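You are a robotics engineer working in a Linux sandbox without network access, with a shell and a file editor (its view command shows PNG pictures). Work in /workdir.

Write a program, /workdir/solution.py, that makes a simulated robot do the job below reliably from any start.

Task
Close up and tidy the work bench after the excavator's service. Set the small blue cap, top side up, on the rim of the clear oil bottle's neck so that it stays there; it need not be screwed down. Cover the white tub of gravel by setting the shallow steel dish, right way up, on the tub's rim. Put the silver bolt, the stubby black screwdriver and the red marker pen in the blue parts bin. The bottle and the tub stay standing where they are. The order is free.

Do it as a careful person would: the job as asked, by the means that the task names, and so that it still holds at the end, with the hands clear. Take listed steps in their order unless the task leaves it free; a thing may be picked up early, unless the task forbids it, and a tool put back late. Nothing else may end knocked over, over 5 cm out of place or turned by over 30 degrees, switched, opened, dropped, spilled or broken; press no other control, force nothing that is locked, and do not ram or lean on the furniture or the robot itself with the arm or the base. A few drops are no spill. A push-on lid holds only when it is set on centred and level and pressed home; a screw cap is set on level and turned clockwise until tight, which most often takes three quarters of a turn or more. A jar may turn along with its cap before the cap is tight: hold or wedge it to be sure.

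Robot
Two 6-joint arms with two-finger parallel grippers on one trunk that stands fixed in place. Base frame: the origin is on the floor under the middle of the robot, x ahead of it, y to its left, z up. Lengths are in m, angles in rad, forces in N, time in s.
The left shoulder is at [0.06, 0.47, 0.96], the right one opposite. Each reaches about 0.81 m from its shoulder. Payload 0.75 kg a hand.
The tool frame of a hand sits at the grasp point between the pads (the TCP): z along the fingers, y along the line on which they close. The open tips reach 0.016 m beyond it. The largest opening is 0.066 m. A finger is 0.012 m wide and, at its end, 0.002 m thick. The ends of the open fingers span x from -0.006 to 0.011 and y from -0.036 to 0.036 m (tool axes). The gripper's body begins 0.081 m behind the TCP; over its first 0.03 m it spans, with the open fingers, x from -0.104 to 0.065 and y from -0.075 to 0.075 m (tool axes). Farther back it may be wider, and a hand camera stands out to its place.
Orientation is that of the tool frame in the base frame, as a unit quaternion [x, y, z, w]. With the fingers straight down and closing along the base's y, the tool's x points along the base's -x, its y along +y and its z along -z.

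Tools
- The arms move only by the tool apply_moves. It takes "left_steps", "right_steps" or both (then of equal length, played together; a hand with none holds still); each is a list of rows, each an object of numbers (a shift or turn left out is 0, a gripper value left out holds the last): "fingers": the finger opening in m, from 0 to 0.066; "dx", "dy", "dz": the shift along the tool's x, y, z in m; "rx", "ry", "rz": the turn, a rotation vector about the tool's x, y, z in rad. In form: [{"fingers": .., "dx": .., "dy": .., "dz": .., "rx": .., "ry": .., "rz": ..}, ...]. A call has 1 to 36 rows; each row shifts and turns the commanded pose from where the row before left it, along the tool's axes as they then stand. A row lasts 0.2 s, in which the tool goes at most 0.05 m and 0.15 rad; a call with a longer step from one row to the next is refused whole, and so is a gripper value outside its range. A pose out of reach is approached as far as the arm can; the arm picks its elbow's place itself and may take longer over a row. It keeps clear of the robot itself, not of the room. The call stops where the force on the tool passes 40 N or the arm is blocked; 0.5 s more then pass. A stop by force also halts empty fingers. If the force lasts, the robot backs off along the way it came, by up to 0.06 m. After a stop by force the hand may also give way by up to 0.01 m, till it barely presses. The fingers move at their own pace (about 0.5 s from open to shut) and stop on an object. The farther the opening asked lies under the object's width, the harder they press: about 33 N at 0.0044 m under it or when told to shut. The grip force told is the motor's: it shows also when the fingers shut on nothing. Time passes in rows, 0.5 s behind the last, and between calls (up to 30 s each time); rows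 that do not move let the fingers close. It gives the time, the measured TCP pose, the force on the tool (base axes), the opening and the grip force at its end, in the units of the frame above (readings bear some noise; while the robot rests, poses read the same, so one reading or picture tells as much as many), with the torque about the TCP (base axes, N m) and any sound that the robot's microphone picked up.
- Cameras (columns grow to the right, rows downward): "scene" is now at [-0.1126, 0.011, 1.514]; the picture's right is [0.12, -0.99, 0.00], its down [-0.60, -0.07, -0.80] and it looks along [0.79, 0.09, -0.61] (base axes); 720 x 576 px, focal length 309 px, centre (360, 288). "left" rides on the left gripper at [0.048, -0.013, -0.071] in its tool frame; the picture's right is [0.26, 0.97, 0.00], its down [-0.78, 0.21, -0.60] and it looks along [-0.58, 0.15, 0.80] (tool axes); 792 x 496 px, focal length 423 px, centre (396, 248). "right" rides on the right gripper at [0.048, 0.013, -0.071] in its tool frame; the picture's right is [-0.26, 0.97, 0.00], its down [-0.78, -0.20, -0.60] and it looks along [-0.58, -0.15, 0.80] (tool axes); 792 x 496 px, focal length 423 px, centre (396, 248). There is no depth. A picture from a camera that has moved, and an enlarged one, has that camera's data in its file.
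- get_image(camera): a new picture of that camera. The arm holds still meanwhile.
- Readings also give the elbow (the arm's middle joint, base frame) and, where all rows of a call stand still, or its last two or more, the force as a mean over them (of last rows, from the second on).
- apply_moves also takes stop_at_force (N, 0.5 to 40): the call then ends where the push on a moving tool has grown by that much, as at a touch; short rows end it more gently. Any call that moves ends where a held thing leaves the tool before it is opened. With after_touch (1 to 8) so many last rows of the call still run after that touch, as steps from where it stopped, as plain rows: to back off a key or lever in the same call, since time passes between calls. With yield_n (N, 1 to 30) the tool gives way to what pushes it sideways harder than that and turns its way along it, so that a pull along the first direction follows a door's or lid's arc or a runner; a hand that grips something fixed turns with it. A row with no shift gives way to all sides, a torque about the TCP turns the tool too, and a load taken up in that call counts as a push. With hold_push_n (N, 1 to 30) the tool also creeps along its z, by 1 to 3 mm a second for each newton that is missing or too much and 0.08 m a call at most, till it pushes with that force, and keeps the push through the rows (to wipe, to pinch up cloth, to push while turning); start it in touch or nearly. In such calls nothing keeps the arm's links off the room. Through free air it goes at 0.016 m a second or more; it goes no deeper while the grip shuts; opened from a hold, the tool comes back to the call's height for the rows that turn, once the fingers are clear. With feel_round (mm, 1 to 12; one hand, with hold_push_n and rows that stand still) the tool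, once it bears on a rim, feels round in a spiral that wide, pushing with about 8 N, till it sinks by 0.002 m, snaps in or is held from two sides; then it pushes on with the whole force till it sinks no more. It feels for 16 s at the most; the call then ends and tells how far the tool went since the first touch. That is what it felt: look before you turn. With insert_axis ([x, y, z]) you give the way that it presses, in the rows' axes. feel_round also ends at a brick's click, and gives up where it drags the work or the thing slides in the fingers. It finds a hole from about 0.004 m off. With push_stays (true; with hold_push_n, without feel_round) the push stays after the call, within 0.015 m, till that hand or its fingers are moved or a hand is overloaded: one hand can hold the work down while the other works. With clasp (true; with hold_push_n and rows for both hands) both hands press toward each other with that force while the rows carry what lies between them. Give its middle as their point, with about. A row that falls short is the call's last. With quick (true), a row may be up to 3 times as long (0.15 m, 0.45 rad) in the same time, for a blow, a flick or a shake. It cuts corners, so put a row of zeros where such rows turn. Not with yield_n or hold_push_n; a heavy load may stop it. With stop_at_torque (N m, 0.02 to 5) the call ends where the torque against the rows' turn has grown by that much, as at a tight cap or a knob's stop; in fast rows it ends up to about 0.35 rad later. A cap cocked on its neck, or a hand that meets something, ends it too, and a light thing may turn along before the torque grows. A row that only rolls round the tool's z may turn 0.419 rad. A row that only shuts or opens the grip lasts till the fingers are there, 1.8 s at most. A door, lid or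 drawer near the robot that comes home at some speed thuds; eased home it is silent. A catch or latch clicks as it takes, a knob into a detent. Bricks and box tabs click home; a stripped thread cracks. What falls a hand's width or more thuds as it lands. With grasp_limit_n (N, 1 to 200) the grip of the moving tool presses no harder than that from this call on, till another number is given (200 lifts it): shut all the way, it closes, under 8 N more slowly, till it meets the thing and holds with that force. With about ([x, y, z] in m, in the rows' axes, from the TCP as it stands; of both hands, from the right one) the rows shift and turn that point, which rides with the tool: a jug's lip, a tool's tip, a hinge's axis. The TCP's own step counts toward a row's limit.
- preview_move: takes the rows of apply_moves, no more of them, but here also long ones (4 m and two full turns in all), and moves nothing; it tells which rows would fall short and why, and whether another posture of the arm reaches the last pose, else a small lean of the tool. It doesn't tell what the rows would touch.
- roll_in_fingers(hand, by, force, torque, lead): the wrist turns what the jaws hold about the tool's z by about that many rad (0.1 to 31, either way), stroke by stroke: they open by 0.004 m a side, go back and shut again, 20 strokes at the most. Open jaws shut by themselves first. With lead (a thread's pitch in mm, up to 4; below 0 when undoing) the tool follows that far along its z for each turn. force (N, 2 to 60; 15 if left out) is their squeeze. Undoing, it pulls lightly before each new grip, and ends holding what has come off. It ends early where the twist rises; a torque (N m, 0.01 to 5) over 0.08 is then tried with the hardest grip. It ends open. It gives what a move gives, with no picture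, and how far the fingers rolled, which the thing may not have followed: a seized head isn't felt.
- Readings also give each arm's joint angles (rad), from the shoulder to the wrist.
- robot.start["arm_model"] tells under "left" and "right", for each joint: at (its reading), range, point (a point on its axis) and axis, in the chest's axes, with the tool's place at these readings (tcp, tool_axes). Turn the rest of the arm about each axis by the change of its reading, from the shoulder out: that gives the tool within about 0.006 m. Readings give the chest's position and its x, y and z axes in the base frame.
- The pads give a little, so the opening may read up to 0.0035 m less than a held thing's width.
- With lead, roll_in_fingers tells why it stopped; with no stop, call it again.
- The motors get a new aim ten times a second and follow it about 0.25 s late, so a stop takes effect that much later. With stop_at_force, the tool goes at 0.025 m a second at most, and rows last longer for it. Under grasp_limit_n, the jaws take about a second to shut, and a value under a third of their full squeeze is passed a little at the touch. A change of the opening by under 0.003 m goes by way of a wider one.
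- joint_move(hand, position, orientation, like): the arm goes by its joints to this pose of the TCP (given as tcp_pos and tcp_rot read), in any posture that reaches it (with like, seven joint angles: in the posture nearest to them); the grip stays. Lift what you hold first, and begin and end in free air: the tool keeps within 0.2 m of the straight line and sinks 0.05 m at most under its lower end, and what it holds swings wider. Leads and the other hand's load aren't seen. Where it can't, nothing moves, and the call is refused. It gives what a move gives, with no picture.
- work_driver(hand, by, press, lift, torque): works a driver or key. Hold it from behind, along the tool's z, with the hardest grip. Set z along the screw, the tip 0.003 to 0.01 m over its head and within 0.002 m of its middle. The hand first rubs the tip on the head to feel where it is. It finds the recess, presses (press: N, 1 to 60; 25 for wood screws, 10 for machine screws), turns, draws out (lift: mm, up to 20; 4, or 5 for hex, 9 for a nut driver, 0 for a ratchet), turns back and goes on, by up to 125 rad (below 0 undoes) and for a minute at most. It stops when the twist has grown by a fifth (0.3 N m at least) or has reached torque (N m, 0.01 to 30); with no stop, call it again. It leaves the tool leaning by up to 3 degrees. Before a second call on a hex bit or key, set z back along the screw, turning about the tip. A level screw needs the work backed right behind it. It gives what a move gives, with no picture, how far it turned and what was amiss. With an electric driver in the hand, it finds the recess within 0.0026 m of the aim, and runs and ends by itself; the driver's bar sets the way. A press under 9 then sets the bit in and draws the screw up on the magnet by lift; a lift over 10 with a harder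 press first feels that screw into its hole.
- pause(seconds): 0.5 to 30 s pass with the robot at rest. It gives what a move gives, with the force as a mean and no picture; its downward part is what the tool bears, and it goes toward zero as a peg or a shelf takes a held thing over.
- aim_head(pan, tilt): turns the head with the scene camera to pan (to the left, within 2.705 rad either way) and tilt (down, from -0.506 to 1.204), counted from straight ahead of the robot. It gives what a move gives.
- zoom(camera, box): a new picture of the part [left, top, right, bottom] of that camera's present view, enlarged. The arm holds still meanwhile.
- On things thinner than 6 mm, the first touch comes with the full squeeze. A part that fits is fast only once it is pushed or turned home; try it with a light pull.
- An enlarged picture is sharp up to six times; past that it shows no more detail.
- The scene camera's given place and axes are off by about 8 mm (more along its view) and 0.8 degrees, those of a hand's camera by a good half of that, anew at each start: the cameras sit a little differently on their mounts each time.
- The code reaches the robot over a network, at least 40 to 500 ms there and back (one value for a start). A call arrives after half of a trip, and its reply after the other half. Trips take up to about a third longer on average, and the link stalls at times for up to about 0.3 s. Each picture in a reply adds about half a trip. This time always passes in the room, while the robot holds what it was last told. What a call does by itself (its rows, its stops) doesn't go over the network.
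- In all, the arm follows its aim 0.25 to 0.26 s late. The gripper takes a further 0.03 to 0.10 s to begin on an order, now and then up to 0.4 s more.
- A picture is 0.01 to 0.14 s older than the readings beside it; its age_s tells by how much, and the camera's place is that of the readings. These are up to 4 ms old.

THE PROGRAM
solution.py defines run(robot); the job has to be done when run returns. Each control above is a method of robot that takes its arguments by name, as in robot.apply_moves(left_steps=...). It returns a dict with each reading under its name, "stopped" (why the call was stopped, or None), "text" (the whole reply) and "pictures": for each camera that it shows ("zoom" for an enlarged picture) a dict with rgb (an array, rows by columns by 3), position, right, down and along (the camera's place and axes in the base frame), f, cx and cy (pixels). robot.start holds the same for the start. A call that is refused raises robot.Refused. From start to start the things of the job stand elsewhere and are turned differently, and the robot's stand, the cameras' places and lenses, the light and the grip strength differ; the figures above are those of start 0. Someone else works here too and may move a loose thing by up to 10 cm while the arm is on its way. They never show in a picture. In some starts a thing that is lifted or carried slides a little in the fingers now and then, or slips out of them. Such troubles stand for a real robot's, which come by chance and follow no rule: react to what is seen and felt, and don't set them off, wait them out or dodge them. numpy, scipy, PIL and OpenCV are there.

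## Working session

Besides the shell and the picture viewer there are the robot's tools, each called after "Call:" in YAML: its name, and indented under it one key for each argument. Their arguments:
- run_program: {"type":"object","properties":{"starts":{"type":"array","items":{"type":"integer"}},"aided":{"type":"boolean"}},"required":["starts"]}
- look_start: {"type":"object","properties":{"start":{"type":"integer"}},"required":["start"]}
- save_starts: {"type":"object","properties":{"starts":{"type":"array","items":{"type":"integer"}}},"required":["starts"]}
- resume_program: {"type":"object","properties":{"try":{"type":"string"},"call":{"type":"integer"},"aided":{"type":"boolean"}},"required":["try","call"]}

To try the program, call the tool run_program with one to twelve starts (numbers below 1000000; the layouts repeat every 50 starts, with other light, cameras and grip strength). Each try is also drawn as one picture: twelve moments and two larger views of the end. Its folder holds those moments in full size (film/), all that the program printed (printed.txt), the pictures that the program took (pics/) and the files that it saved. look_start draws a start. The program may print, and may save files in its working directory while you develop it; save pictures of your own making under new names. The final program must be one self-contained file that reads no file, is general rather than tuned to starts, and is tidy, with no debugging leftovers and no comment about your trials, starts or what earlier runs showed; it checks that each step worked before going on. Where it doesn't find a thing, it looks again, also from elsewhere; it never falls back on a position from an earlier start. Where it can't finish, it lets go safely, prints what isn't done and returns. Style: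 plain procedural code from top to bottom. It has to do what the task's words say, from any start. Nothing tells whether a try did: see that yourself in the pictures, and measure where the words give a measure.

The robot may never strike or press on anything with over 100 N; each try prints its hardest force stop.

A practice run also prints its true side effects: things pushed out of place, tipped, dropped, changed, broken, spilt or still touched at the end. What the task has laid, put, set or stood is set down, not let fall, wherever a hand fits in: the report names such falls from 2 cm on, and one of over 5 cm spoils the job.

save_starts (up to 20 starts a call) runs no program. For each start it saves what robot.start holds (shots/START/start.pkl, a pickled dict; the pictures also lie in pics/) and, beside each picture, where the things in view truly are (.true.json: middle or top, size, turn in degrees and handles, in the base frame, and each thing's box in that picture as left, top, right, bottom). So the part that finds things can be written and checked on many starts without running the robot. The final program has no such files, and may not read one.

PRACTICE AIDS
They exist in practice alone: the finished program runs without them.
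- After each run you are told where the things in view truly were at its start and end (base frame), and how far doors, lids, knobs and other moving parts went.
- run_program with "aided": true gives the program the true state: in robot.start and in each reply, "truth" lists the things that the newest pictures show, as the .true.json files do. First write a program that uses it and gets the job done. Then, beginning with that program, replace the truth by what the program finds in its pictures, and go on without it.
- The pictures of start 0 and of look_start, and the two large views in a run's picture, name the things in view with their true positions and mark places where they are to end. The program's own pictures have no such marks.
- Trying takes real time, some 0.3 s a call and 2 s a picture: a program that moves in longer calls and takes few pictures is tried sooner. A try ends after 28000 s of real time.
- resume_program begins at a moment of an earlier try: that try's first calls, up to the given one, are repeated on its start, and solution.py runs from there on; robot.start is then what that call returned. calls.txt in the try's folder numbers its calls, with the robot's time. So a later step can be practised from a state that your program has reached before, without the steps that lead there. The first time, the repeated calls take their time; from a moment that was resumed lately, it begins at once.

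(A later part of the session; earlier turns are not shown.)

Call:
run_program:
  starts: [0,1,2,3]
  aided: true

```text
start 0: the program ran to its end; ended at 619 s after 391 calls; force stops 1, the hardest at 40 N; side effects: none; picture: runs/012_start0/film.png
truly, at the start (base frame, m): lid middle [0.54, -0.4, 0.908], turned -90.0 degrees; bottle of hydraulic oil middle [0.448, -0.296, 0.994], turned 173.0 degrees; steel parts dish middle [0.652, 0.054, 0.921], turned -89.0 degrees; tub of model gravel middle [0.409, -0.094, 0.943], turned -33.0 degrees; marker pen middle [0.444, 0.399, 0.909], turned 176.0 degrees; parts bin middle [0.457, 0.252, 0.962], turned 91.0 degrees; stubby screwdriver middle [0.472, 0.115, 0.916], turned -47.0 degrees; bolt middle [0.413, 0.034, 0.909], turned 6.0 degrees; kitchen scale tare button middle [0.634, 0.455, 0.919], slid to -0.0 (shut 0.0, open 0.002)
truly, at the end (base frame, m): lid middle [0.449, -0.296, 1.086], turned -109.0 degrees; bottle of hydraulic oil middle [0.449, -0.296, 0.994], turned 173.0 degrees; steel parts dish middle [0.412, -0.093, 0.996], turned -113.0 degrees; tub of model gravel middle [0.409, -0.094, 0.943], turned -33.0 degrees; marker pen middle [0.445, 0.251, 0.913], turned 126.0 degrees; parts bin middle [0.457, 0.252, 0.962], turned 91.0 degrees; stubby screwdriver middle [0.527, 0.236, 0.92], turned -64.0 degrees
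truly, parts that move: kitchen scale tare button slides from 0 (shut) to 2 (open) mm: -0 at the start, -0 to -0 on the way, -0 at the end; left bench drawer slides from 0 (shut) to 340 (open) mm: 0 at the start, 0 to 0 on the way, 0 at the end; charger start key slides from 0 (shut) to 2 (open) mm: -0 at the start, -0 to -0 on the way, -0 at the end; right bench drawer slides from 0 (shut) to 340 (open) mm: 0 at the start, 0 to 0 on the way, 0 at the end; oil flow dial turns from -120 (shut) to 120 (open) degrees: 0 at the start, 0 to 0 on the way, 0 at the end; transmitter power switch slides from -12 (shut) to 0 (open) mm: -0 at the start, -0 to -0 on the way, -0 at the end; right stick sideways turns from 0 (shut) to 25 (open) degrees: -0 at the start, -0 to -0 on the way, -0 at the end; right stick turns from 0 (shut) to 25 (open) degrees: 0 at the start, 0 to 0 on the way, 0 at the end
ub 0.409 -0.094 0.943 yaw -33 tilt 0 @310]
   320 expect tub None sc 0.87 sh 0.26 hidden err [ 3.2  2.9 -0.5] yaw 0 tilt 0/0
   320 survey ['marker', 'screwdriver', 'bolt', 'dish'] missing [] cpu 115 t 521.2
PLAN 320 cap right bottle 0.2 [ 0.28 -0.17 -0.25 -0.2   0.    0.    0.   -0.45  0.    0.    0.    0.  ] T[cap 0.540 -0.400 0.908 yaw -90 tilt 0 @320]
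   324 expect cap right sc 0.81 sh 1.00 there err [3.6 2.6 0. ] yaw 0 tilt 0/0
   328 lower left -0.2 T[cap 0.540 -0.400 0.908 yaw -90 tilt 0 @328] 
   331 aim [0.2 0.1] above 5.1
   332 expect cap right sc 0.77 sh 1.00 there err [3.8 2.6 0. ] yaw 0 tilt 0/0
   334 lower left -0.5 T[cap 0.540 -0.400 0.908 yaw -90 tilt 0 @334] 
   337 load cap True sc 0.77 sh 1.00 err [2.9 2.7 1.7] yaw 0 tilt 1/0 gap 0.0325 [ 5.6  0.1 16.4]
   341 load cap True sc 0.77 sh 1.00 err [2.8 2.8 2. ] yaw 0 tilt 1/1 gap 0.0323 [ 6.6  0.2 16.2]
   342 expect bottle None sc 0.76 sh 1.00 there err [3.6 2.6 0. ] yaw 0 tilt 0/0
   349 lower left 0.5 T[cap 0.444 -0.295 1.102 yaw -112 tilt 2 @349] T[bottle 0.448 -0.296 0.994 yaw 173 tilt 0 @349]
   350 aim [ 0.1 -0.5] above 7.1
   351 load cap True sc 0.76 sh 1.00 err [2.8 2.2 1.6] yaw 0 tilt 1/3 gap 0.0323 [ 6.6  0.2 16.2]
   351 neck sc 0.87 sh 0.54 [-0.3 -0.1 -0.1]
   355 lower left -0.5 T[cap 0.450 -0.294 1.097 yaw -112 tilt 3 @355] T[bottle 0.448 -0.296 0.994 yaw 173 tilt 0 @355]
   357 aim [-0.2 -0.3] above 2.3
   358 load cap True sc 0.78 sh 1.00 err [2.2 2.1 1.5] yaw 0 tilt 1/2 gap 0.0323 [ 6.6  0.2 16.2]
   358 neck sc 0.86 sh 0.54 [-2.5 -2.   0.2]
   363 aim [0.7 0.4] above 1.7
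   364 load cap True sc 0.77 sh 1.00 err [2.1 1.8 1.6] yaw 0 tilt 1/2 gap 0.0323 [ 6.6  0.2 16.2]
   364 neck sc 0.88 sh 0.44 [ 0.1 -0.4 -1.7]
   367 aim [-0.2 -0.2] above 3.4
   368 load cap True sc 0.77 sh 1.00 err [2.7 2.5 1.7] yaw 0 tilt 1/2 gap 0.0323 [ 6.6  0.2 16.2]
   368 neck sc 0.87 sh 0.46 [ 0.5 -0.1 -0.3]
   373 aim [1.9 1.4] above -0.7
   376 lower left 0.3 T[cap 0.454 -0.294 1.088 yaw -109 tilt 1 @376] T[bottle 0.451 -0.295 0.995 yaw 173 tilt 1 @376]
   378 let go T[cap 0.449 -0.296 1.086 yaw -109 tilt 0 @378] T[bottle 0.449 -0.296 0.994 yaw 173 tilt 0 @378]
   381 on rim cap err [ 4.3  2.4 -0.8] yaw 0 tilt 1/0 True T[cap 0.449 -0.296 1.086 yaw -109 tilt 0 @381] T[bottle 0.449 -0.296 0.994 yaw 173 tilt 0 @381]
   391 expect tub None sc 0.87 sh 0.26 hidden err [ 2.9  2.6 -0.5] yaw 0 tilt 0/0
   391 survey ['marker', 'screwdriver', 'bolt', 'dish', 'cap'] missing [] cpu 127 t 615.3
All done.

start 1: the program ran to its end; ended at 455 s after 351 calls; force stops 1, the hardest at 40 N; side effects: none; picture: runs/012_start1/film.png
truly, at the start (base frame, m): lid middle [0.49, -0.45, 0.908], turned -90.0 degrees; bottle of hydraulic oil middle [0.603, -0.368, 0.994], turned 33.0 degrees; steel parts dish middle [0.581, 0.005, 0.921], turned 115.0 degrees; tub of model gravel middle [0.408, -0.178, 0.943], turned -103.0 degrees; marker pen middle [0.365, 0.429, 0.909], turned -33.0 degrees; parts bin middle [0.434, 0.236, 0.962], turned 77.0 degrees; stubby screwdriver middle [0.339, 0.068, 0.916], turned -106.0 degrees; bolt middle [0.415, -0.063, 0.909], turned -122.0 degrees; kitchen scale tare button middle [0.584, 0.405, 0.919], slid to -0.0 (shut 0.0, open 0.002); right bench drawer middle [0.468, -0.32, 0.789], slid to 0.0 (shut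 0.0, open 0.34); kitchen scale middle [0.67, 0.46, 0.909], turned -90.0 degrees
truly, at the end (base frame, m): lid middle [0.603, -0.368, 1.086], turned -82.0 degrees; bottle of hydraulic oil middle [0.603, -0.368, 0.994], turned 33.0 degrees; steel parts dish middle [0.406, -0.179, 0.996], turned 92.0 degrees; tub of model gravel middle [0.408, -0.178, 0.943], turned -103.0 degrees; marker pen middle [0.445, 0.232, 0.913], turned -68.0 degrees; parts bin middle [0.432, 0.235, 0.962], turned 77.0 degrees; stubby screwdriver middle [0.4, 0.239, 0.92], turned 67.0 degrees; bolt middle [0.495, 0.248, 0.912], turned 63.0 degrees; kitchen scale tare button middle [0.584, 0.405, 0.919], slid to -0.0 (shut 0.0, open 0.002)
truly, parts that move: kitchen scale tare button slides from 0 (shut) to 2 (open) mm: -0 at the start, -0 to -0 on the way, -0 at the end; right bench drawer slides from 0 (shut) to 340 (open) mm: 0 at the start, 0 to 0 on the way, 0 at the end; left bench drawer slides from 0 (shut) to 340 (open) mm: 0 at the start, 0 to 0 on the way, 0 at the end; charger start key slides from 0 (shut) to 2 (open) mm: -0 at the start, -0 to -0 on the way, -0 at the end; oil flow dial turns from -120 (shut) to 120 (open) degrees: 0 at the start, 0 to 0 on the way, 0 at the end; transmitter power switch slides from -12 (shut) to 0 (open) mm: -0 at the start, -0 to -0 on the way, -0 at the end; right stick sideways turns from 0 (shut) to 25 (open) degrees: -0 at the start, -0 to -0 on the way, -0 at the end; right stick turns from 0 (shut) to 25 (open) degrees: 0 at the start, 0 to 0 on the way, 0 at the end
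. ] yaw 0 tilt 0/0
   274 lower left 0.5 T[cap 0.490 -0.450 0.908 yaw -90 tilt 0 @274] 
   277 load cap True sc 0.82 sh 1.00 err [ 9.8  3.7 -0. ] yaw 0 tilt 0/0 gap 0.0328 [ 8.8 -0.3 18.1]
   281 load cap True sc 0.75 sh 1.00 err [ 9.   5.2 -0. ] yaw 0 tilt 0/0 gap 0.0328 [ 8.8 -0.3 18.1]
   282 expect bottle None sc 0.74 sh 1.00 there err [9.9 4.4 0. ] yaw 0 tilt 0/0
   291 lower left -1.7 T[cap 0.600 -0.368 1.102 yaw -82 tilt 2 @291] T[bottle 0.603 -0.368 0.994 yaw 33 tilt 0 @291]
   296 aim [-1.3 -0.1] above 3.5
   297 load cap True sc 0.77 sh 1.00 err [8.3 5.1 0.5] yaw 0 tilt 1/1 gap 0.0328 [ 8.8 -0.3 18.1]
   297 neck sc 0.86 sh 0.65 [-0.7 -0.3  0.3]
   300 aim [ 0.3 -0.1] above 3.4
   302 lower left 6.6 T[cap 0.604 -0.367 1.096 yaw -82 tilt 2 @302] T[bottle 0.603 -0.368 0.994 yaw 33 tilt 0 @302]
Trying again: the cap does not come to rest where it should.
   313 expect tub None sc 0.86 sh 0.26 hidden err [ 8.1  3.2 -0.5] yaw 0 tilt 0/0
   313 survey ['marker', 'screwdriver', 'bolt', 'dish'] missing ['cap'] cpu 83 t 415.2
   314 load cap True sc 0.78 sh 1.00 err [10.4  3.9  0.3] yaw 0 tilt 27/27 gap 0.0328 [ 8.4 -0.4 19. ]
   316 load cap True sc 0.77 sh 1.00 err [9.2 4.4 0.3] yaw 0 tilt 2/1 gap 0.0328 [ 8.9 -0.3 18.1]
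   317 expect bottle None sc 0.74 sh 1.00 there err [9.8 4.5 0. ] yaw 0 tilt 0/0
   325 lower left 0.1 T[cap 0.601 -0.369 1.104 yaw -82 tilt 2 @325] T[bottle 0.603 -0.368 0.994 yaw 33 tilt 0 @325]
   325 aim [-1.2  0.1] above 8.1
   326 load cap True sc 0.79 sh 1.00 err [8.7 4.9 0.1] yaw 0 tilt 2/2 gap 0.0328 [ 8.9 -0.3 18. ]
   326 neck sc 0.85 sh 0.71 [-1.   0.4  0.1]
   329 lower left -0.9 T[cap 0.603 -0.368 1.098 yaw -82 tilt 2 @329] T[bottle 0.603 -0.368 0.994 yaw 33 tilt 0 @329]
   330 aim [0.2 0.3] above 1.8
   331 load cap True sc 0.78 sh 1.00 err [ 8.4  5.1 -0.4] yaw 0 tilt 1/2 gap 0.0328 [ 8.9 -0.3 18. ]
   331 neck sc 0.87 sh 0.64 [-1.2  0.4  0.1]
   334 aim [0.3 0.2] above 0.8
   337 lower left 0.7 T[cap 0.603 -0.368 1.091 yaw -82 tilt 1 @337] T[bottle 0.603 -0.368 0.994 yaw 33 tilt 0 @337]
   339 let go T[cap 0.603 -0.368 1.086 yaw -82 tilt 0 @339] T[bottle 0.603 -0.368 0.994 yaw 33 tilt 0 @339]
   342 on rim cap err [10.   5.3 -1.4] yaw 0 tilt 1/0 True T[cap 0.603 -0.368 1.086 yaw -82 tilt 0 @342] T[bottle 0.603 -0.368 0.994 yaw 33 tilt 0 @342]
   351 expect tub None sc 0.86 sh 0.26 hidden err [ 7.9  3.1 -0.5] yaw 0 tilt 0/0
   351 survey ['marker', 'screwdriver', 'bolt', 'dish', 'cap'] missing [] cpu 91 t 453.6
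All done.

start 2: the program ran to its end; ended at 947 s after 669 calls; force stops 2, the hardest at 40 N; side effects: stubby screwdriver was let fall 4 cm into its place; picture: runs/012_start2/film.png
truly, at the start (base frame, m): lid middle [0.54, -0.5, 0.908], turned -90.0 degrees; bottle of hydraulic oil middle [0.405, -0.352, 0.994], turned -82.0 degrees; steel parts dish middle [0.62, -0.04, 0.921], turned -90.0 degrees; tub of model gravel middle [0.515, -0.214, 0.943], turned 100.0 degrees; marker pen middle [0.381, 0.328, 0.909], turned -110.0 degrees; parts bin middle [0.67, 0.18, 0.962], turned -5.0 degrees; stubby screwdriver middle [0.423, 0.043, 0.916], turned 178.0 degrees; bolt middle [0.401, -0.139, 0.909], turned 128.0 degrees; kitchen scale tare button middle [0.634, 0.355, 0.919], slid to -0.0 (shut 0.0, open 0.002); right bench drawer middle [0.518, -0.37, 0.789], slid to 0.0 (shut 0.0, open 0.34)
truly, at the end (base frame, m): lid middle [0.405, -0.352, 1.086], turned -71.0 degrees; bottle of hydraulic oil middle [0.405, -0.352, 0.994], turned -82.0 degrees; steel parts dish middle [0.521, -0.209, 0.996], turned -123.0 degrees; tub of model gravel middle [0.515, -0.214, 0.943], turned 100.0 degrees; marker pen middle [0.667, 0.295, 0.914], turned 22.0 degrees; parts bin middle [0.669, 0.222, 0.962], turned -2.0 degrees; stubby screwdriver middle [0.655, 0.219, 0.92], turned 169.0 degrees; bolt middle [0.7, 0.185, 0.913], turned 160.0 degrees
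truly, parts that move: kitchen scale tare button slides from 0 (shut) to 2 (open) mm: -0 at the start, -0 to -0 on the way, -0 at the end; right bench drawer slides from 0 (shut) to 340 (open) mm: 0 at the start, 0 to 0 on the way, 0 at the end; left bench drawer slides from 0 (shut) to 340 (open) mm: 0 at the start, 0 to 0 on the way, 0 at the end; degreaser spray trigger turns from 0 (shut) to 20 (open) degrees: -0 at the start, -0 to -0 on the way, -0 at the end; oil flow dial turns from -120 (shut) to 120 (open) degrees: 0 at the start, 0 to 0 on the way, 0 at the end; right stick sideways turns from 0 (shut) to 25 (open) degrees: -0 at the start, -0 to -0 on the way, -0 at the end; right stick turns from 0 (shut) to 25 (open) degrees: 0 at the start, 0 to 0 on the way, 0 at the end; right track lever turns from 0 (shut) to 25 (open) degrees: 0 at the start, 0 to 0 on the way, 0 at the end
/0.0
   578 find bolt 1 left err [-6.5  4.2 -2.5] yaw -1 tilt 0/0 0.52/1.00/0.0* | 0.51/1.00/0.1* | 0.45/1.00/0.0
   603 find marker 10 left NOT FOUND T[marker 0.667 0.295 0.914 yaw 22 tilt 72 @603] 0.43/0.87/0.0 | 0.41/0.95/0.1 | 0.41/0.97/0.1
Left for later: the marker is nowhere to be seen.
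   611 find marker 1 None NOT FOUND T[marker 0.667 0.295 0.914 yaw 22 tilt 72 @611] 0.50/1.00/0.4 | 0.46/1.00/0.4 | 0.43/1.00/0.4
   611 find marker 0  NOT FOUND T[marker 0.667 0.295 0.914 yaw 22 tilt 72 @611] 
   611 survey ['bolt', 'dish', 'cap'] missing ['marker'] cpu 187 t 849.8
PLAN 611 screwdriver left bin 9.3 [-0.01 -0.15  0.61  0.69 -0.02 -0.   -0.01 -1.6   0.06 -0.11  0.02  0.  ] T[screwdriver 0.441 0.186 0.916 yaw -84 tilt 22 @611]
   615 expect screwdriver left sc 0.75 sh 1.00 there err [-5.7  1.3  1.8] yaw -2 tilt 5/22
   617 expect screwdriver left sc 0.77 sh 1.00 there err [-4.8  1.4 -0.6] yaw 1 tilt 3/22
   619 expect screwdriver left sc 0.82 sh 1.00 there err [-4.3  1.9 -2.2] yaw 2 tilt 8/22
   628 lower left -0.6 T[screwdriver 0.441 0.186 0.916 yaw -84 tilt 22 @628] 
   629 aim [ 0.7 -0.2] above 2.9
   630 expect screwdriver left sc 0.81 sh 0.91 there err [-4.7  1.9 -1.9] yaw 2 tilt 8/22
   632 lower left -1.1 T[screwdriver 0.441 0.186 0.916 yaw -84 tilt 22 @632] 
   634 held screwdriver err [-3.1  1.1 -2.4] yaw 2 tilt 7/22 gap 0.0334
   634 placing [-0.    -0.007 -1.609  0.063 -0.118  0.018] fall 19
   637 held screwdriver err [-6.7  0.6 -1.8] yaw 3 tilt 8/29 gap 0.0334
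   638 expect bin None sc 0.82 sh 0.72 there err [-3.2  2.5  0.5] yaw -1 tilt 0/0
   651 lower left 5.0 T[screwdriver 0.668 0.226 0.957 yaw 172 tilt 29 @651] T[bin 0.669 0.222 0.962 yaw -2 tilt 0 @651]
   651 aim [0.2 0.1] above 13.0
   652 lower left 14.0 T[screwdriver 0.669 0.226 0.957 yaw 172 tilt 29 @652] T[bin 0.669 0.222 0.962 yaw -2 tilt 0 @652]
   654 let go T[screwdriver 0.655 0.219 0.920 yaw 169 tilt 0 @654] T[bin 0.669 0.222 0.962 yaw -2 tilt 0 @654]
   657 miss 24
   660 expect bin left sc 0.91 sh 0.47 there err [-5.6  3.7  0.5] yaw -0 tilt 0/0
   660 find marker 1 left err [-6.   1.8 -1. ] yaw 1 tilt 0/72 0.87/1.00/0.0* | 0.60/0.98/0.1 | 0.57/1.00/0.1
   660 find screwdriver 1 left err [-5.8  2.9 -1. ] yaw -3 tilt 5/0 0.80/1.00/0.0* | 0.79/1.00/0.0* | 0.44/1.00/0.1
   660 find bolt 1 left err [-6.1  3.4 -2.5] yaw -1 tilt 0/0 0.70/0.74/0.1* | 0.59/0.76/0.0* | 0.48/0.84/0.0
   669 survey ['marker', 'screwdriver', 'bolt', 'dish', 'cap'] missing [] cpu 205 t 946.0
All done.

start 3: the program ran to its end; ended at 485 s after 315 calls; force stops 0; side effects: none; picture: runs/012_start3/film.png
truly, at the start (base frame, m): lid middle [0.44, -0.4, 0.908], turned -90.0 degrees; bottle of hydraulic oil middle [0.532, -0.3, 0.994], turned 35.0 degrees; steel parts dish middle [0.52, 0.06, 0.921], turned -90.0 degrees; tub of model gravel middle [0.493, -0.106, 0.943], turned -25.0 degrees; marker pen middle [0.428, 0.427, 0.909], turned -103.0 degrees; parts bin middle [0.388, 0.248, 0.962], turned 94.0 degrees; stubby screwdriver middle [0.365, 0.046, 0.916], turned 59.0 degrees; bolt middle [0.304, -0.029, 0.909], turned 178.0 degrees; kitchen scale tare button middle [0.534, 0.455, 0.919], slid to -0.0 (shut 0.0, open 0.002); kitchen scale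 middle [0.62, 0.51, 0.909], turned -90.0 degrees; left bench drawer middle [0.418, 0.315, 0.789], slid to 0.0 (shut 0.0, open 0.34); right bench drawer middle [0.418, -0.27, 0.789], slid to 0.0 (shut 0.0, open 0.34)
truly, at the end (base frame, m): lid middle [0.533, -0.3, 1.086], turned -79.0 degrees; bottle of hydraulic oil middle [0.533, -0.3, 0.994], turned 35.0 degrees; steel parts dish middle [0.498, -0.101, 0.996], turned -104.0 degrees; tub of model gravel middle [0.493, -0.106, 0.943], turned -25.0 degrees; marker pen middle [0.422, 0.249, 0.913], turned -59.0 degrees; parts bin middle [0.388, 0.248, 0.962], turned 94.0 degrees; stubby screwdriver middle [0.361, 0.241, 0.92], turned 92.0 degrees; bolt middle [0.456, 0.279, 0.913], turned -90.0 degrees; kitchen scale tare button middle [0.534, 0.455, 0.919], slid to -0.0 (shut 0.0, open 0.002); kitchen scale middle [0.62, 0.51, 0.909], turned -90.0 degrees; left bench drawer middle [0.418, 0.315, 0.789], slid to 0.0 (shut 0.0, open 0.34)
truly, parts that move: kitchen scale tare button slides from 0 (shut) to 2 (open) mm: -0 at the start, -0 to -0 on the way, -0 at the end; left bench drawer slides from 0 (shut) to 340 (open) mm: 0 at the start, 0 to 0 on the way, 0 at the end; right bench drawer slides from 0 (shut) to 340 (open) mm: 0 at the start, 0 to 0 on the way, 0 at the end; charger start key slides from 0 (shut) to 2 (open) mm: -0 at the start, -0 to -0 on the way, -0 at the end; oil flow dial turns from -120 (shut) to 120 (open) degrees: 0 at the start, 0 to 0 on the way, 0 at the end; transmitter power switch slides from -12 (shut) to 0 (open) mm: -0 at the start, -0 to -0 on the way, -0 at the end; right stick turns from 0 (shut) to 25 (open) degrees: 0 at the start, 0 to 0 on the way, 0 at the end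; left stick turns from 0 (shut) to 25 (open) degrees: 0 at the start, 0 to 0 on the way, 0 at the end
ft 17.2 T[dish 0.498 -0.101 0.997 yaw -104 tilt 2 @240] T[tub 0.493 -0.106 0.942 yaw -25 tilt 0 @240]
   242 let go T[dish 0.498 -0.101 0.996 yaw -104 tilt 0 @242] T[tub 0.493 -0.106 0.943 yaw -25 tilt 0 @242]
   246 on rim dish err [ 4.5 -3.5 -0.3] yaw 0 tilt 1/0 True T[dish 0.498 -0.101 0.996 yaw -104 tilt 0 @246] T[tub 0.493 -0.106 0.943 yaw -25 tilt 0 @246]
   255 expect tub None sc 0.87 sh 0.29 hidden err [ 2.4 -4.  -0.5] yaw 0 tilt 0/0
   255 survey ['marker', 'screwdriver', 'bolt', 'dish'] missing [] cpu 70 t 406.3
PLAN 255 cap right bottle 0.2 [ 0.05 -0.83 -0.25  0.2   0.    0.    0.    0.19  0.    0.    0.    0.  ] T[cap 0.440 -0.400 0.908 yaw -90 tilt 0 @255]
   258 expect cap right sc 0.77 sh 1.00 there err [ 0.  -3.7  0. ] yaw 0 tilt 0/0
   263 lower left -1.5 T[cap 0.440 -0.400 0.908 yaw -90 tilt 0 @263] 
   264 aim [-0.2  0.6] above 6.5
   265 expect cap right sc 0.81 sh 1.00 there err [-0.4 -3.8  0. ] yaw 0 tilt 0/0
   268 lower left -0.8 T[cap 0.440 -0.400 0.908 yaw -90 tilt 0 @268] 
   271 load cap True sc 0.79 sh 1.00 err [-1.6 -3.9  1.3] yaw 0 tilt 1/0 gap 0.0325 [ 7.5  0.3 16.6]
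   274 miss 14
   275 load cap True sc 0.71 sh 1.00 err [ 0.3 -4.6  1.3] yaw 0 tilt 1/1 gap 0.0325 [ 7.5  0.3 16.2]
   276 expect bottle None sc 0.76 sh 1.00 there err [ 1.1 -4.4  0. ] yaw 0 tilt 0/0
   286 lower left -0.1 T[cap 0.527 -0.302 1.102 yaw -79 tilt 2 @286] T[bottle 0.532 -0.300 0.994 yaw 35 tilt 0 @286]
   289 aim [-0.4 -0.5] above 6.7
   290 load cap True sc 0.68 sh 1.00 err [-0.8 -4.6  1.1] yaw 0 tilt 2/3 gap 0.0325 [ 7.5  0.3 16.2]
   290 neck sc 0.90 sh 0.55 [-1.4 -0.3  0.6]
   293 lower left -1.8 T[cap 0.533 -0.300 1.097 yaw -79 tilt 2 @293] T[bottle 0.532 -0.300 0.994 yaw 35 tilt 0 @293]
   295 aim [-0.2 -0. ] above 0.2
   296 load cap True sc 0.71 sh 1.00 err [-0.5 -5.   0.9] yaw 0 tilt 1/2 gap 0.0325 [ 7.5  0.3 16.2]
   296 neck sc 0.91 sh 0.48 [-0.9 -0.4  0.2]
   296 aim [-0.3 -0.1] above 0.8
   300 lower left -0.3 T[cap 0.535 -0.299 1.089 yaw -79 tilt 2 @300] T[bottle 0.533 -0.300 0.994 yaw 35 tilt 1 @300]
   302 let go T[cap 0.533 -0.300 1.086 yaw -79 tilt 0 @302] T[bottle 0.533 -0.300 0.994 yaw 35 tilt 0 @302]
   306 on rim cap err [ 0.6 -4.  -0.6] yaw 0 tilt 1/0 True T[cap 0.533 -0.300 1.086 yaw -79 tilt 0 @306] T[bottle 0.533 -0.300 0.994 yaw 35 tilt 0 @306]
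   315 expect tub None sc 0.87 sh 0.30 hidden err [ 2.2 -4.1 -0.5] yaw 0 tilt 0/0
   315 survey ['marker', 'screwdriver', 'bolt', 'dish', 'cap'] missing [] cpu 78 t 481.3
All done.
```

```bash
cd /workdir && cat > dev/notes.sh <<'E'
#!/bin/bash
# noteworthy lines of runs
for d in runs/$1*; do echo "== $d"; grep -E "!!|Trying|Starting|Left for|Stopped|Not done|miss [0-9]|GONE|NOT FOUND|Traceback|Error|^PLAN|load .* False| gap 0.000" $d/printed.txt | grep -v "^ *[0-9]* find [a-z]* 0 " | sed -E 's/ T\[.*//; s/\(the readings.*//' | cut -c1-${2:-130}; done
E
chmod +x dev/notes.sh; dev/notes.sh 012
```

```text
== runs/012_start0
    43 find marker 1 None NOT FOUND
    43 find cap 1 None NOT FOUND
PLAN 43 marker left bin 5.4 [-0.33  0.44 -0.11  0.82 -0.01 -0.01  0.    2.17 -0.24 -0.    0.    0.  ]
PLAN 94 screwdriver left bin 5.9 [ 0.32 -0.69  0.03  0.8  -0.02  0.05 -0.01 -1.05 -0.07 -0.02  0.01  0.  ]
   117 miss 12
PLAN 152 bolt left bin 3.8 [ 0.37 -0.27 -0.22 -0.78  0.   -0.05 -0.03 -1.66 -0.1   0.08  0.01  0.  ]
   156 expect bolt left sc 0.12 sh 1.00 GONE err [-63.5  21.1  -2.5] yaw -16 tilt 0/0
Starting over: the bolt is not where it was.
PLAN 168 bolt left bin 4.6 [ 0.46 -0.03 -0.28 -0.87 -0.   -0.05 -0.02 -1.68 -0.06  0.08  0.    0.  ]
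   170 miss 17
Starting over: the fingers do not get down round the bolt.
   183 miss 14
PLAN 192 bolt left bin 4.7 [ 0.53 -0.19 -0.28 -0.86  0.   -0.05 -0.02 -1.8  -0.11  0.14  0.    0.  ]
PLAN 240 dish left tub 1.0 [ 0.6   1.   -0.56 -0.19  0.    0.    0.   -0.25  0.    0.    0.    0.  ]
Starting over: the dish is not where it was.
PLAN 255 dish left tub 1.0 [ 0.6   0.95 -0.55 -0.78  0.    0.    0.   -0.25  0.    0.    0.    0.  ]
   272 miss 12
   !! call 273 stopped in row 4 (left hand): the force on the tool passed its limit at 40 N 
Trying again: the left arm was stopped: stopped in row 4 (left hand): the force on the tool passed its limit at 40 N 
PLAN 320 cap right bottle 0.2 [ 0.28 -0.17 -0.25 -0.2   0.    0.    0.   -0.45  0.    0.    0.    0.  ]
== runs/012_start1
PLAN 42 marker left bin 3.2 [-0.59 -0.19 -0.1  -0.48 -0.01  0.01 -0.   -1.01  0.19  0.    0.    0.  ]
PLAN 91 screwdriver left bin 2.3 [-0.39  0.86 -0.36 -0.42 -0.02 -0.05 -0.01  1.51  0.3  -0.16  0.    0.  ]
PLAN 143 bolt left bin 4.7 [-0.5  -0.77 -0.44  0.86 -0.    0.05  0.03  1.81 -0.19  0.23  0.    0.  ]
   162 miss 14
PLAN 199 dish right tub 0.7 [ 0.54 -0.54 -0.41 -0.33  0.    0.    0.   -0.36  0.    0.    0.    0.  ]
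   !! call 217 stopped in row 5 (right hand): the force on the tool passed its limit at 40 N 
Trying again: the right arm was stopped: stopped in row 5 (right hand): the force on the tool passed its limit at 40 N 
   220 miss 18
   248 miss 12
PLAN 261 cap right bottle 0.6 [-0.98  0.31 -0.48 -0.86  0.    0.    0.    0.13  0.    0.    0.    0.  ]
Trying again: the cap does not come to rest where it should.
== runs/012_start2
PLAN 41 marker left bin 18.4 [ 0.65  0.44  0.07  0.24  0.02 -0.01  0.    1.6  -0.15 -0.5   0.    0.  ]
   !! call 60 None ['left hand out of reach, approached as far as the arm can: row 7 (row 7: the arm is stretched; short by 0.02 m
PLAN 94 screwdriver left bin 10.2 [-0.16 -0.28  0.59 -0.33 -0.02  0.07 -0.02 -1.55  0.31  0.03  0.01  0.  ]
   !! call 110 stopped in row 1 (left hand): the held thing left the tool; the commanded pose is now the measured one []
Starting over: the screwdriver has slipped out of the fingers.
PLAN 122 screwdriver left bin 10.2 [ 0.38 -0.16  0.55 -0.51 -0.03  0.05 -0.01 -1.51  0.39  0.14  0.01  0.  ]
Trying again: something holds the left arm up.
   143 miss 19
Trying again: something holds the left arm up.
Trying again: something holds the left arm up.
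   180 miss 14
PLAN 216 screwdriver left bin 9.5 [-0.13 -0.19  0.48  0.52 -0.02  0.05 -0.01 -1.54  0.05  0.22  0.    0.  ]
   219 expect screwdriver left sc 0.20 sh 1.00 GONE err [-14.4 -67.9   1. ] yaw -1 tilt 3/0
Starting over: the screwdriver is not where it was.
PLAN 229 screwdriver left bin 9.5 [-0.13 -0.19  0.48  0.52 -0.02  0.05 -0.01 -1.54  0.05  0.22  0.    0.  ]
   251 miss 16
   !! call 254 stopped in row 4 (left hand): the force on the tool passed its limit at 40 N 
Trying again: the left arm was stopped: stopped in row 4 (left hand): the force on the tool passed its limit at 40 N 
   !! call 257 None ['left hand out of reach, approached as far as the arm can: row 25 (row 25: joint 5 at its end (1 is at the sh
   !! call 258 None ['left hand out of reach, approached as far as the arm can: row 1 (row 1: joint 5 at its end (1 is at the shou
   !! call 259 None ['left hand out of reach, approached as far as the arm can: row 1 (row 1: joint 5 at its end (1 is at the shou
   269 expect bin None sc 0.50 sh 0.97 GONE err [ -4.2 -10.6   0.5] yaw -0 tilt 0/0
   274 miss 16
   !! call 277 stopped in row 3 (left hand): the force on the tool passed its limit at 40 N 
Trying again: the left arm was stopped: stopped in row 3 (left hand): the force on the tool passed its limit at 40 N 
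Trying again: something holds the left arm up.
   294 miss 15
PLAN 330 bolt left bin 10.7 [-0.31  0.62 -0.74  0.34 -0.01 -0.04  0.03 -1.44 -0.07 -0.08  0.01  0.  ]
Trying again: something holds the left arm up.
   389 miss 12
   392 find marker 1 left NOT FOUND
   402 find marker 1 None NOT FOUND
PLAN 402 dish right tub 0.7 [ 0.44 -0.17 -0.41  0.86  0.    0.    0.   -0.21  0.    0.    0.    0.  ]
   !! call 428 stopped in row 8 (right hand): the held thing left the tool; the commanded pose is now the measured one []
Starting over: the dish has slipped out of the fingers.
   439 find marker 1 None NOT FOUND
PLAN 439 dish right tub 0.4 [ 0.6  -0.49 -0.1   0.7   0.    0.    0.   -0.53  0.    0.    0.    0.  ]
   487 find marker 1 None NOT FOUND
PLAN 487 cap right bottle 0.1 [ 0.98  0.99 -0.25 -0.96  0.    0.    0.    0.4   0.    0.    0.    0.  ]
Trying again: the cap does not come to rest where it should.
   536 find marker 1 None NOT FOUND
   575 find marker 1 None NOT FOUND
   576 miss 12
   578 find marker 1 left NOT FOUND
   603 find marker 10 left NOT FOUND
Left for later: the marker is nowhere to be seen.
   611 find marker 1 None NOT FOUND
PLAN 611 screwdriver left bin 9.3 [-0.01 -0.15  0.61  0.69 -0.02 -0.   -0.01 -1.6   0.06 -0.11  0.02  0.  ]
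   657 miss 24
== runs/012_start3
PLAN 42 marker left bin 3.4 [-0.55  0.55 -0.1  -0.3  -0.01  0.03 -0.   -1.11 -0.01  0.01  0.    0.  ]
PLAN 91 screwdriver left bin 0.9 [ 0.26  0.23 -0.05  0.08 -0.02 -0.03 -0.    1.58  0.14  0.    0.01  0.  ]
PLAN 139 bolt left bin 1.9 [ 0.67  0.16 -0.12 -0.19 -0.01  0.07  0.03 -1.67  0.19 -0.03  0.    0.  ]
PLAN 197 dish right tub 0.6 [ 0.53 -0.37 -0.34 -0.54  0.    0.    0.   -0.31  0.    0.    0.    0.  ]
PLAN 255 cap right bottle 0.2 [ 0.05 -0.83 -0.25  0.2   0.    0.    0.    0.19  0.    0.    0.    0.  ]
   274 miss 14
```

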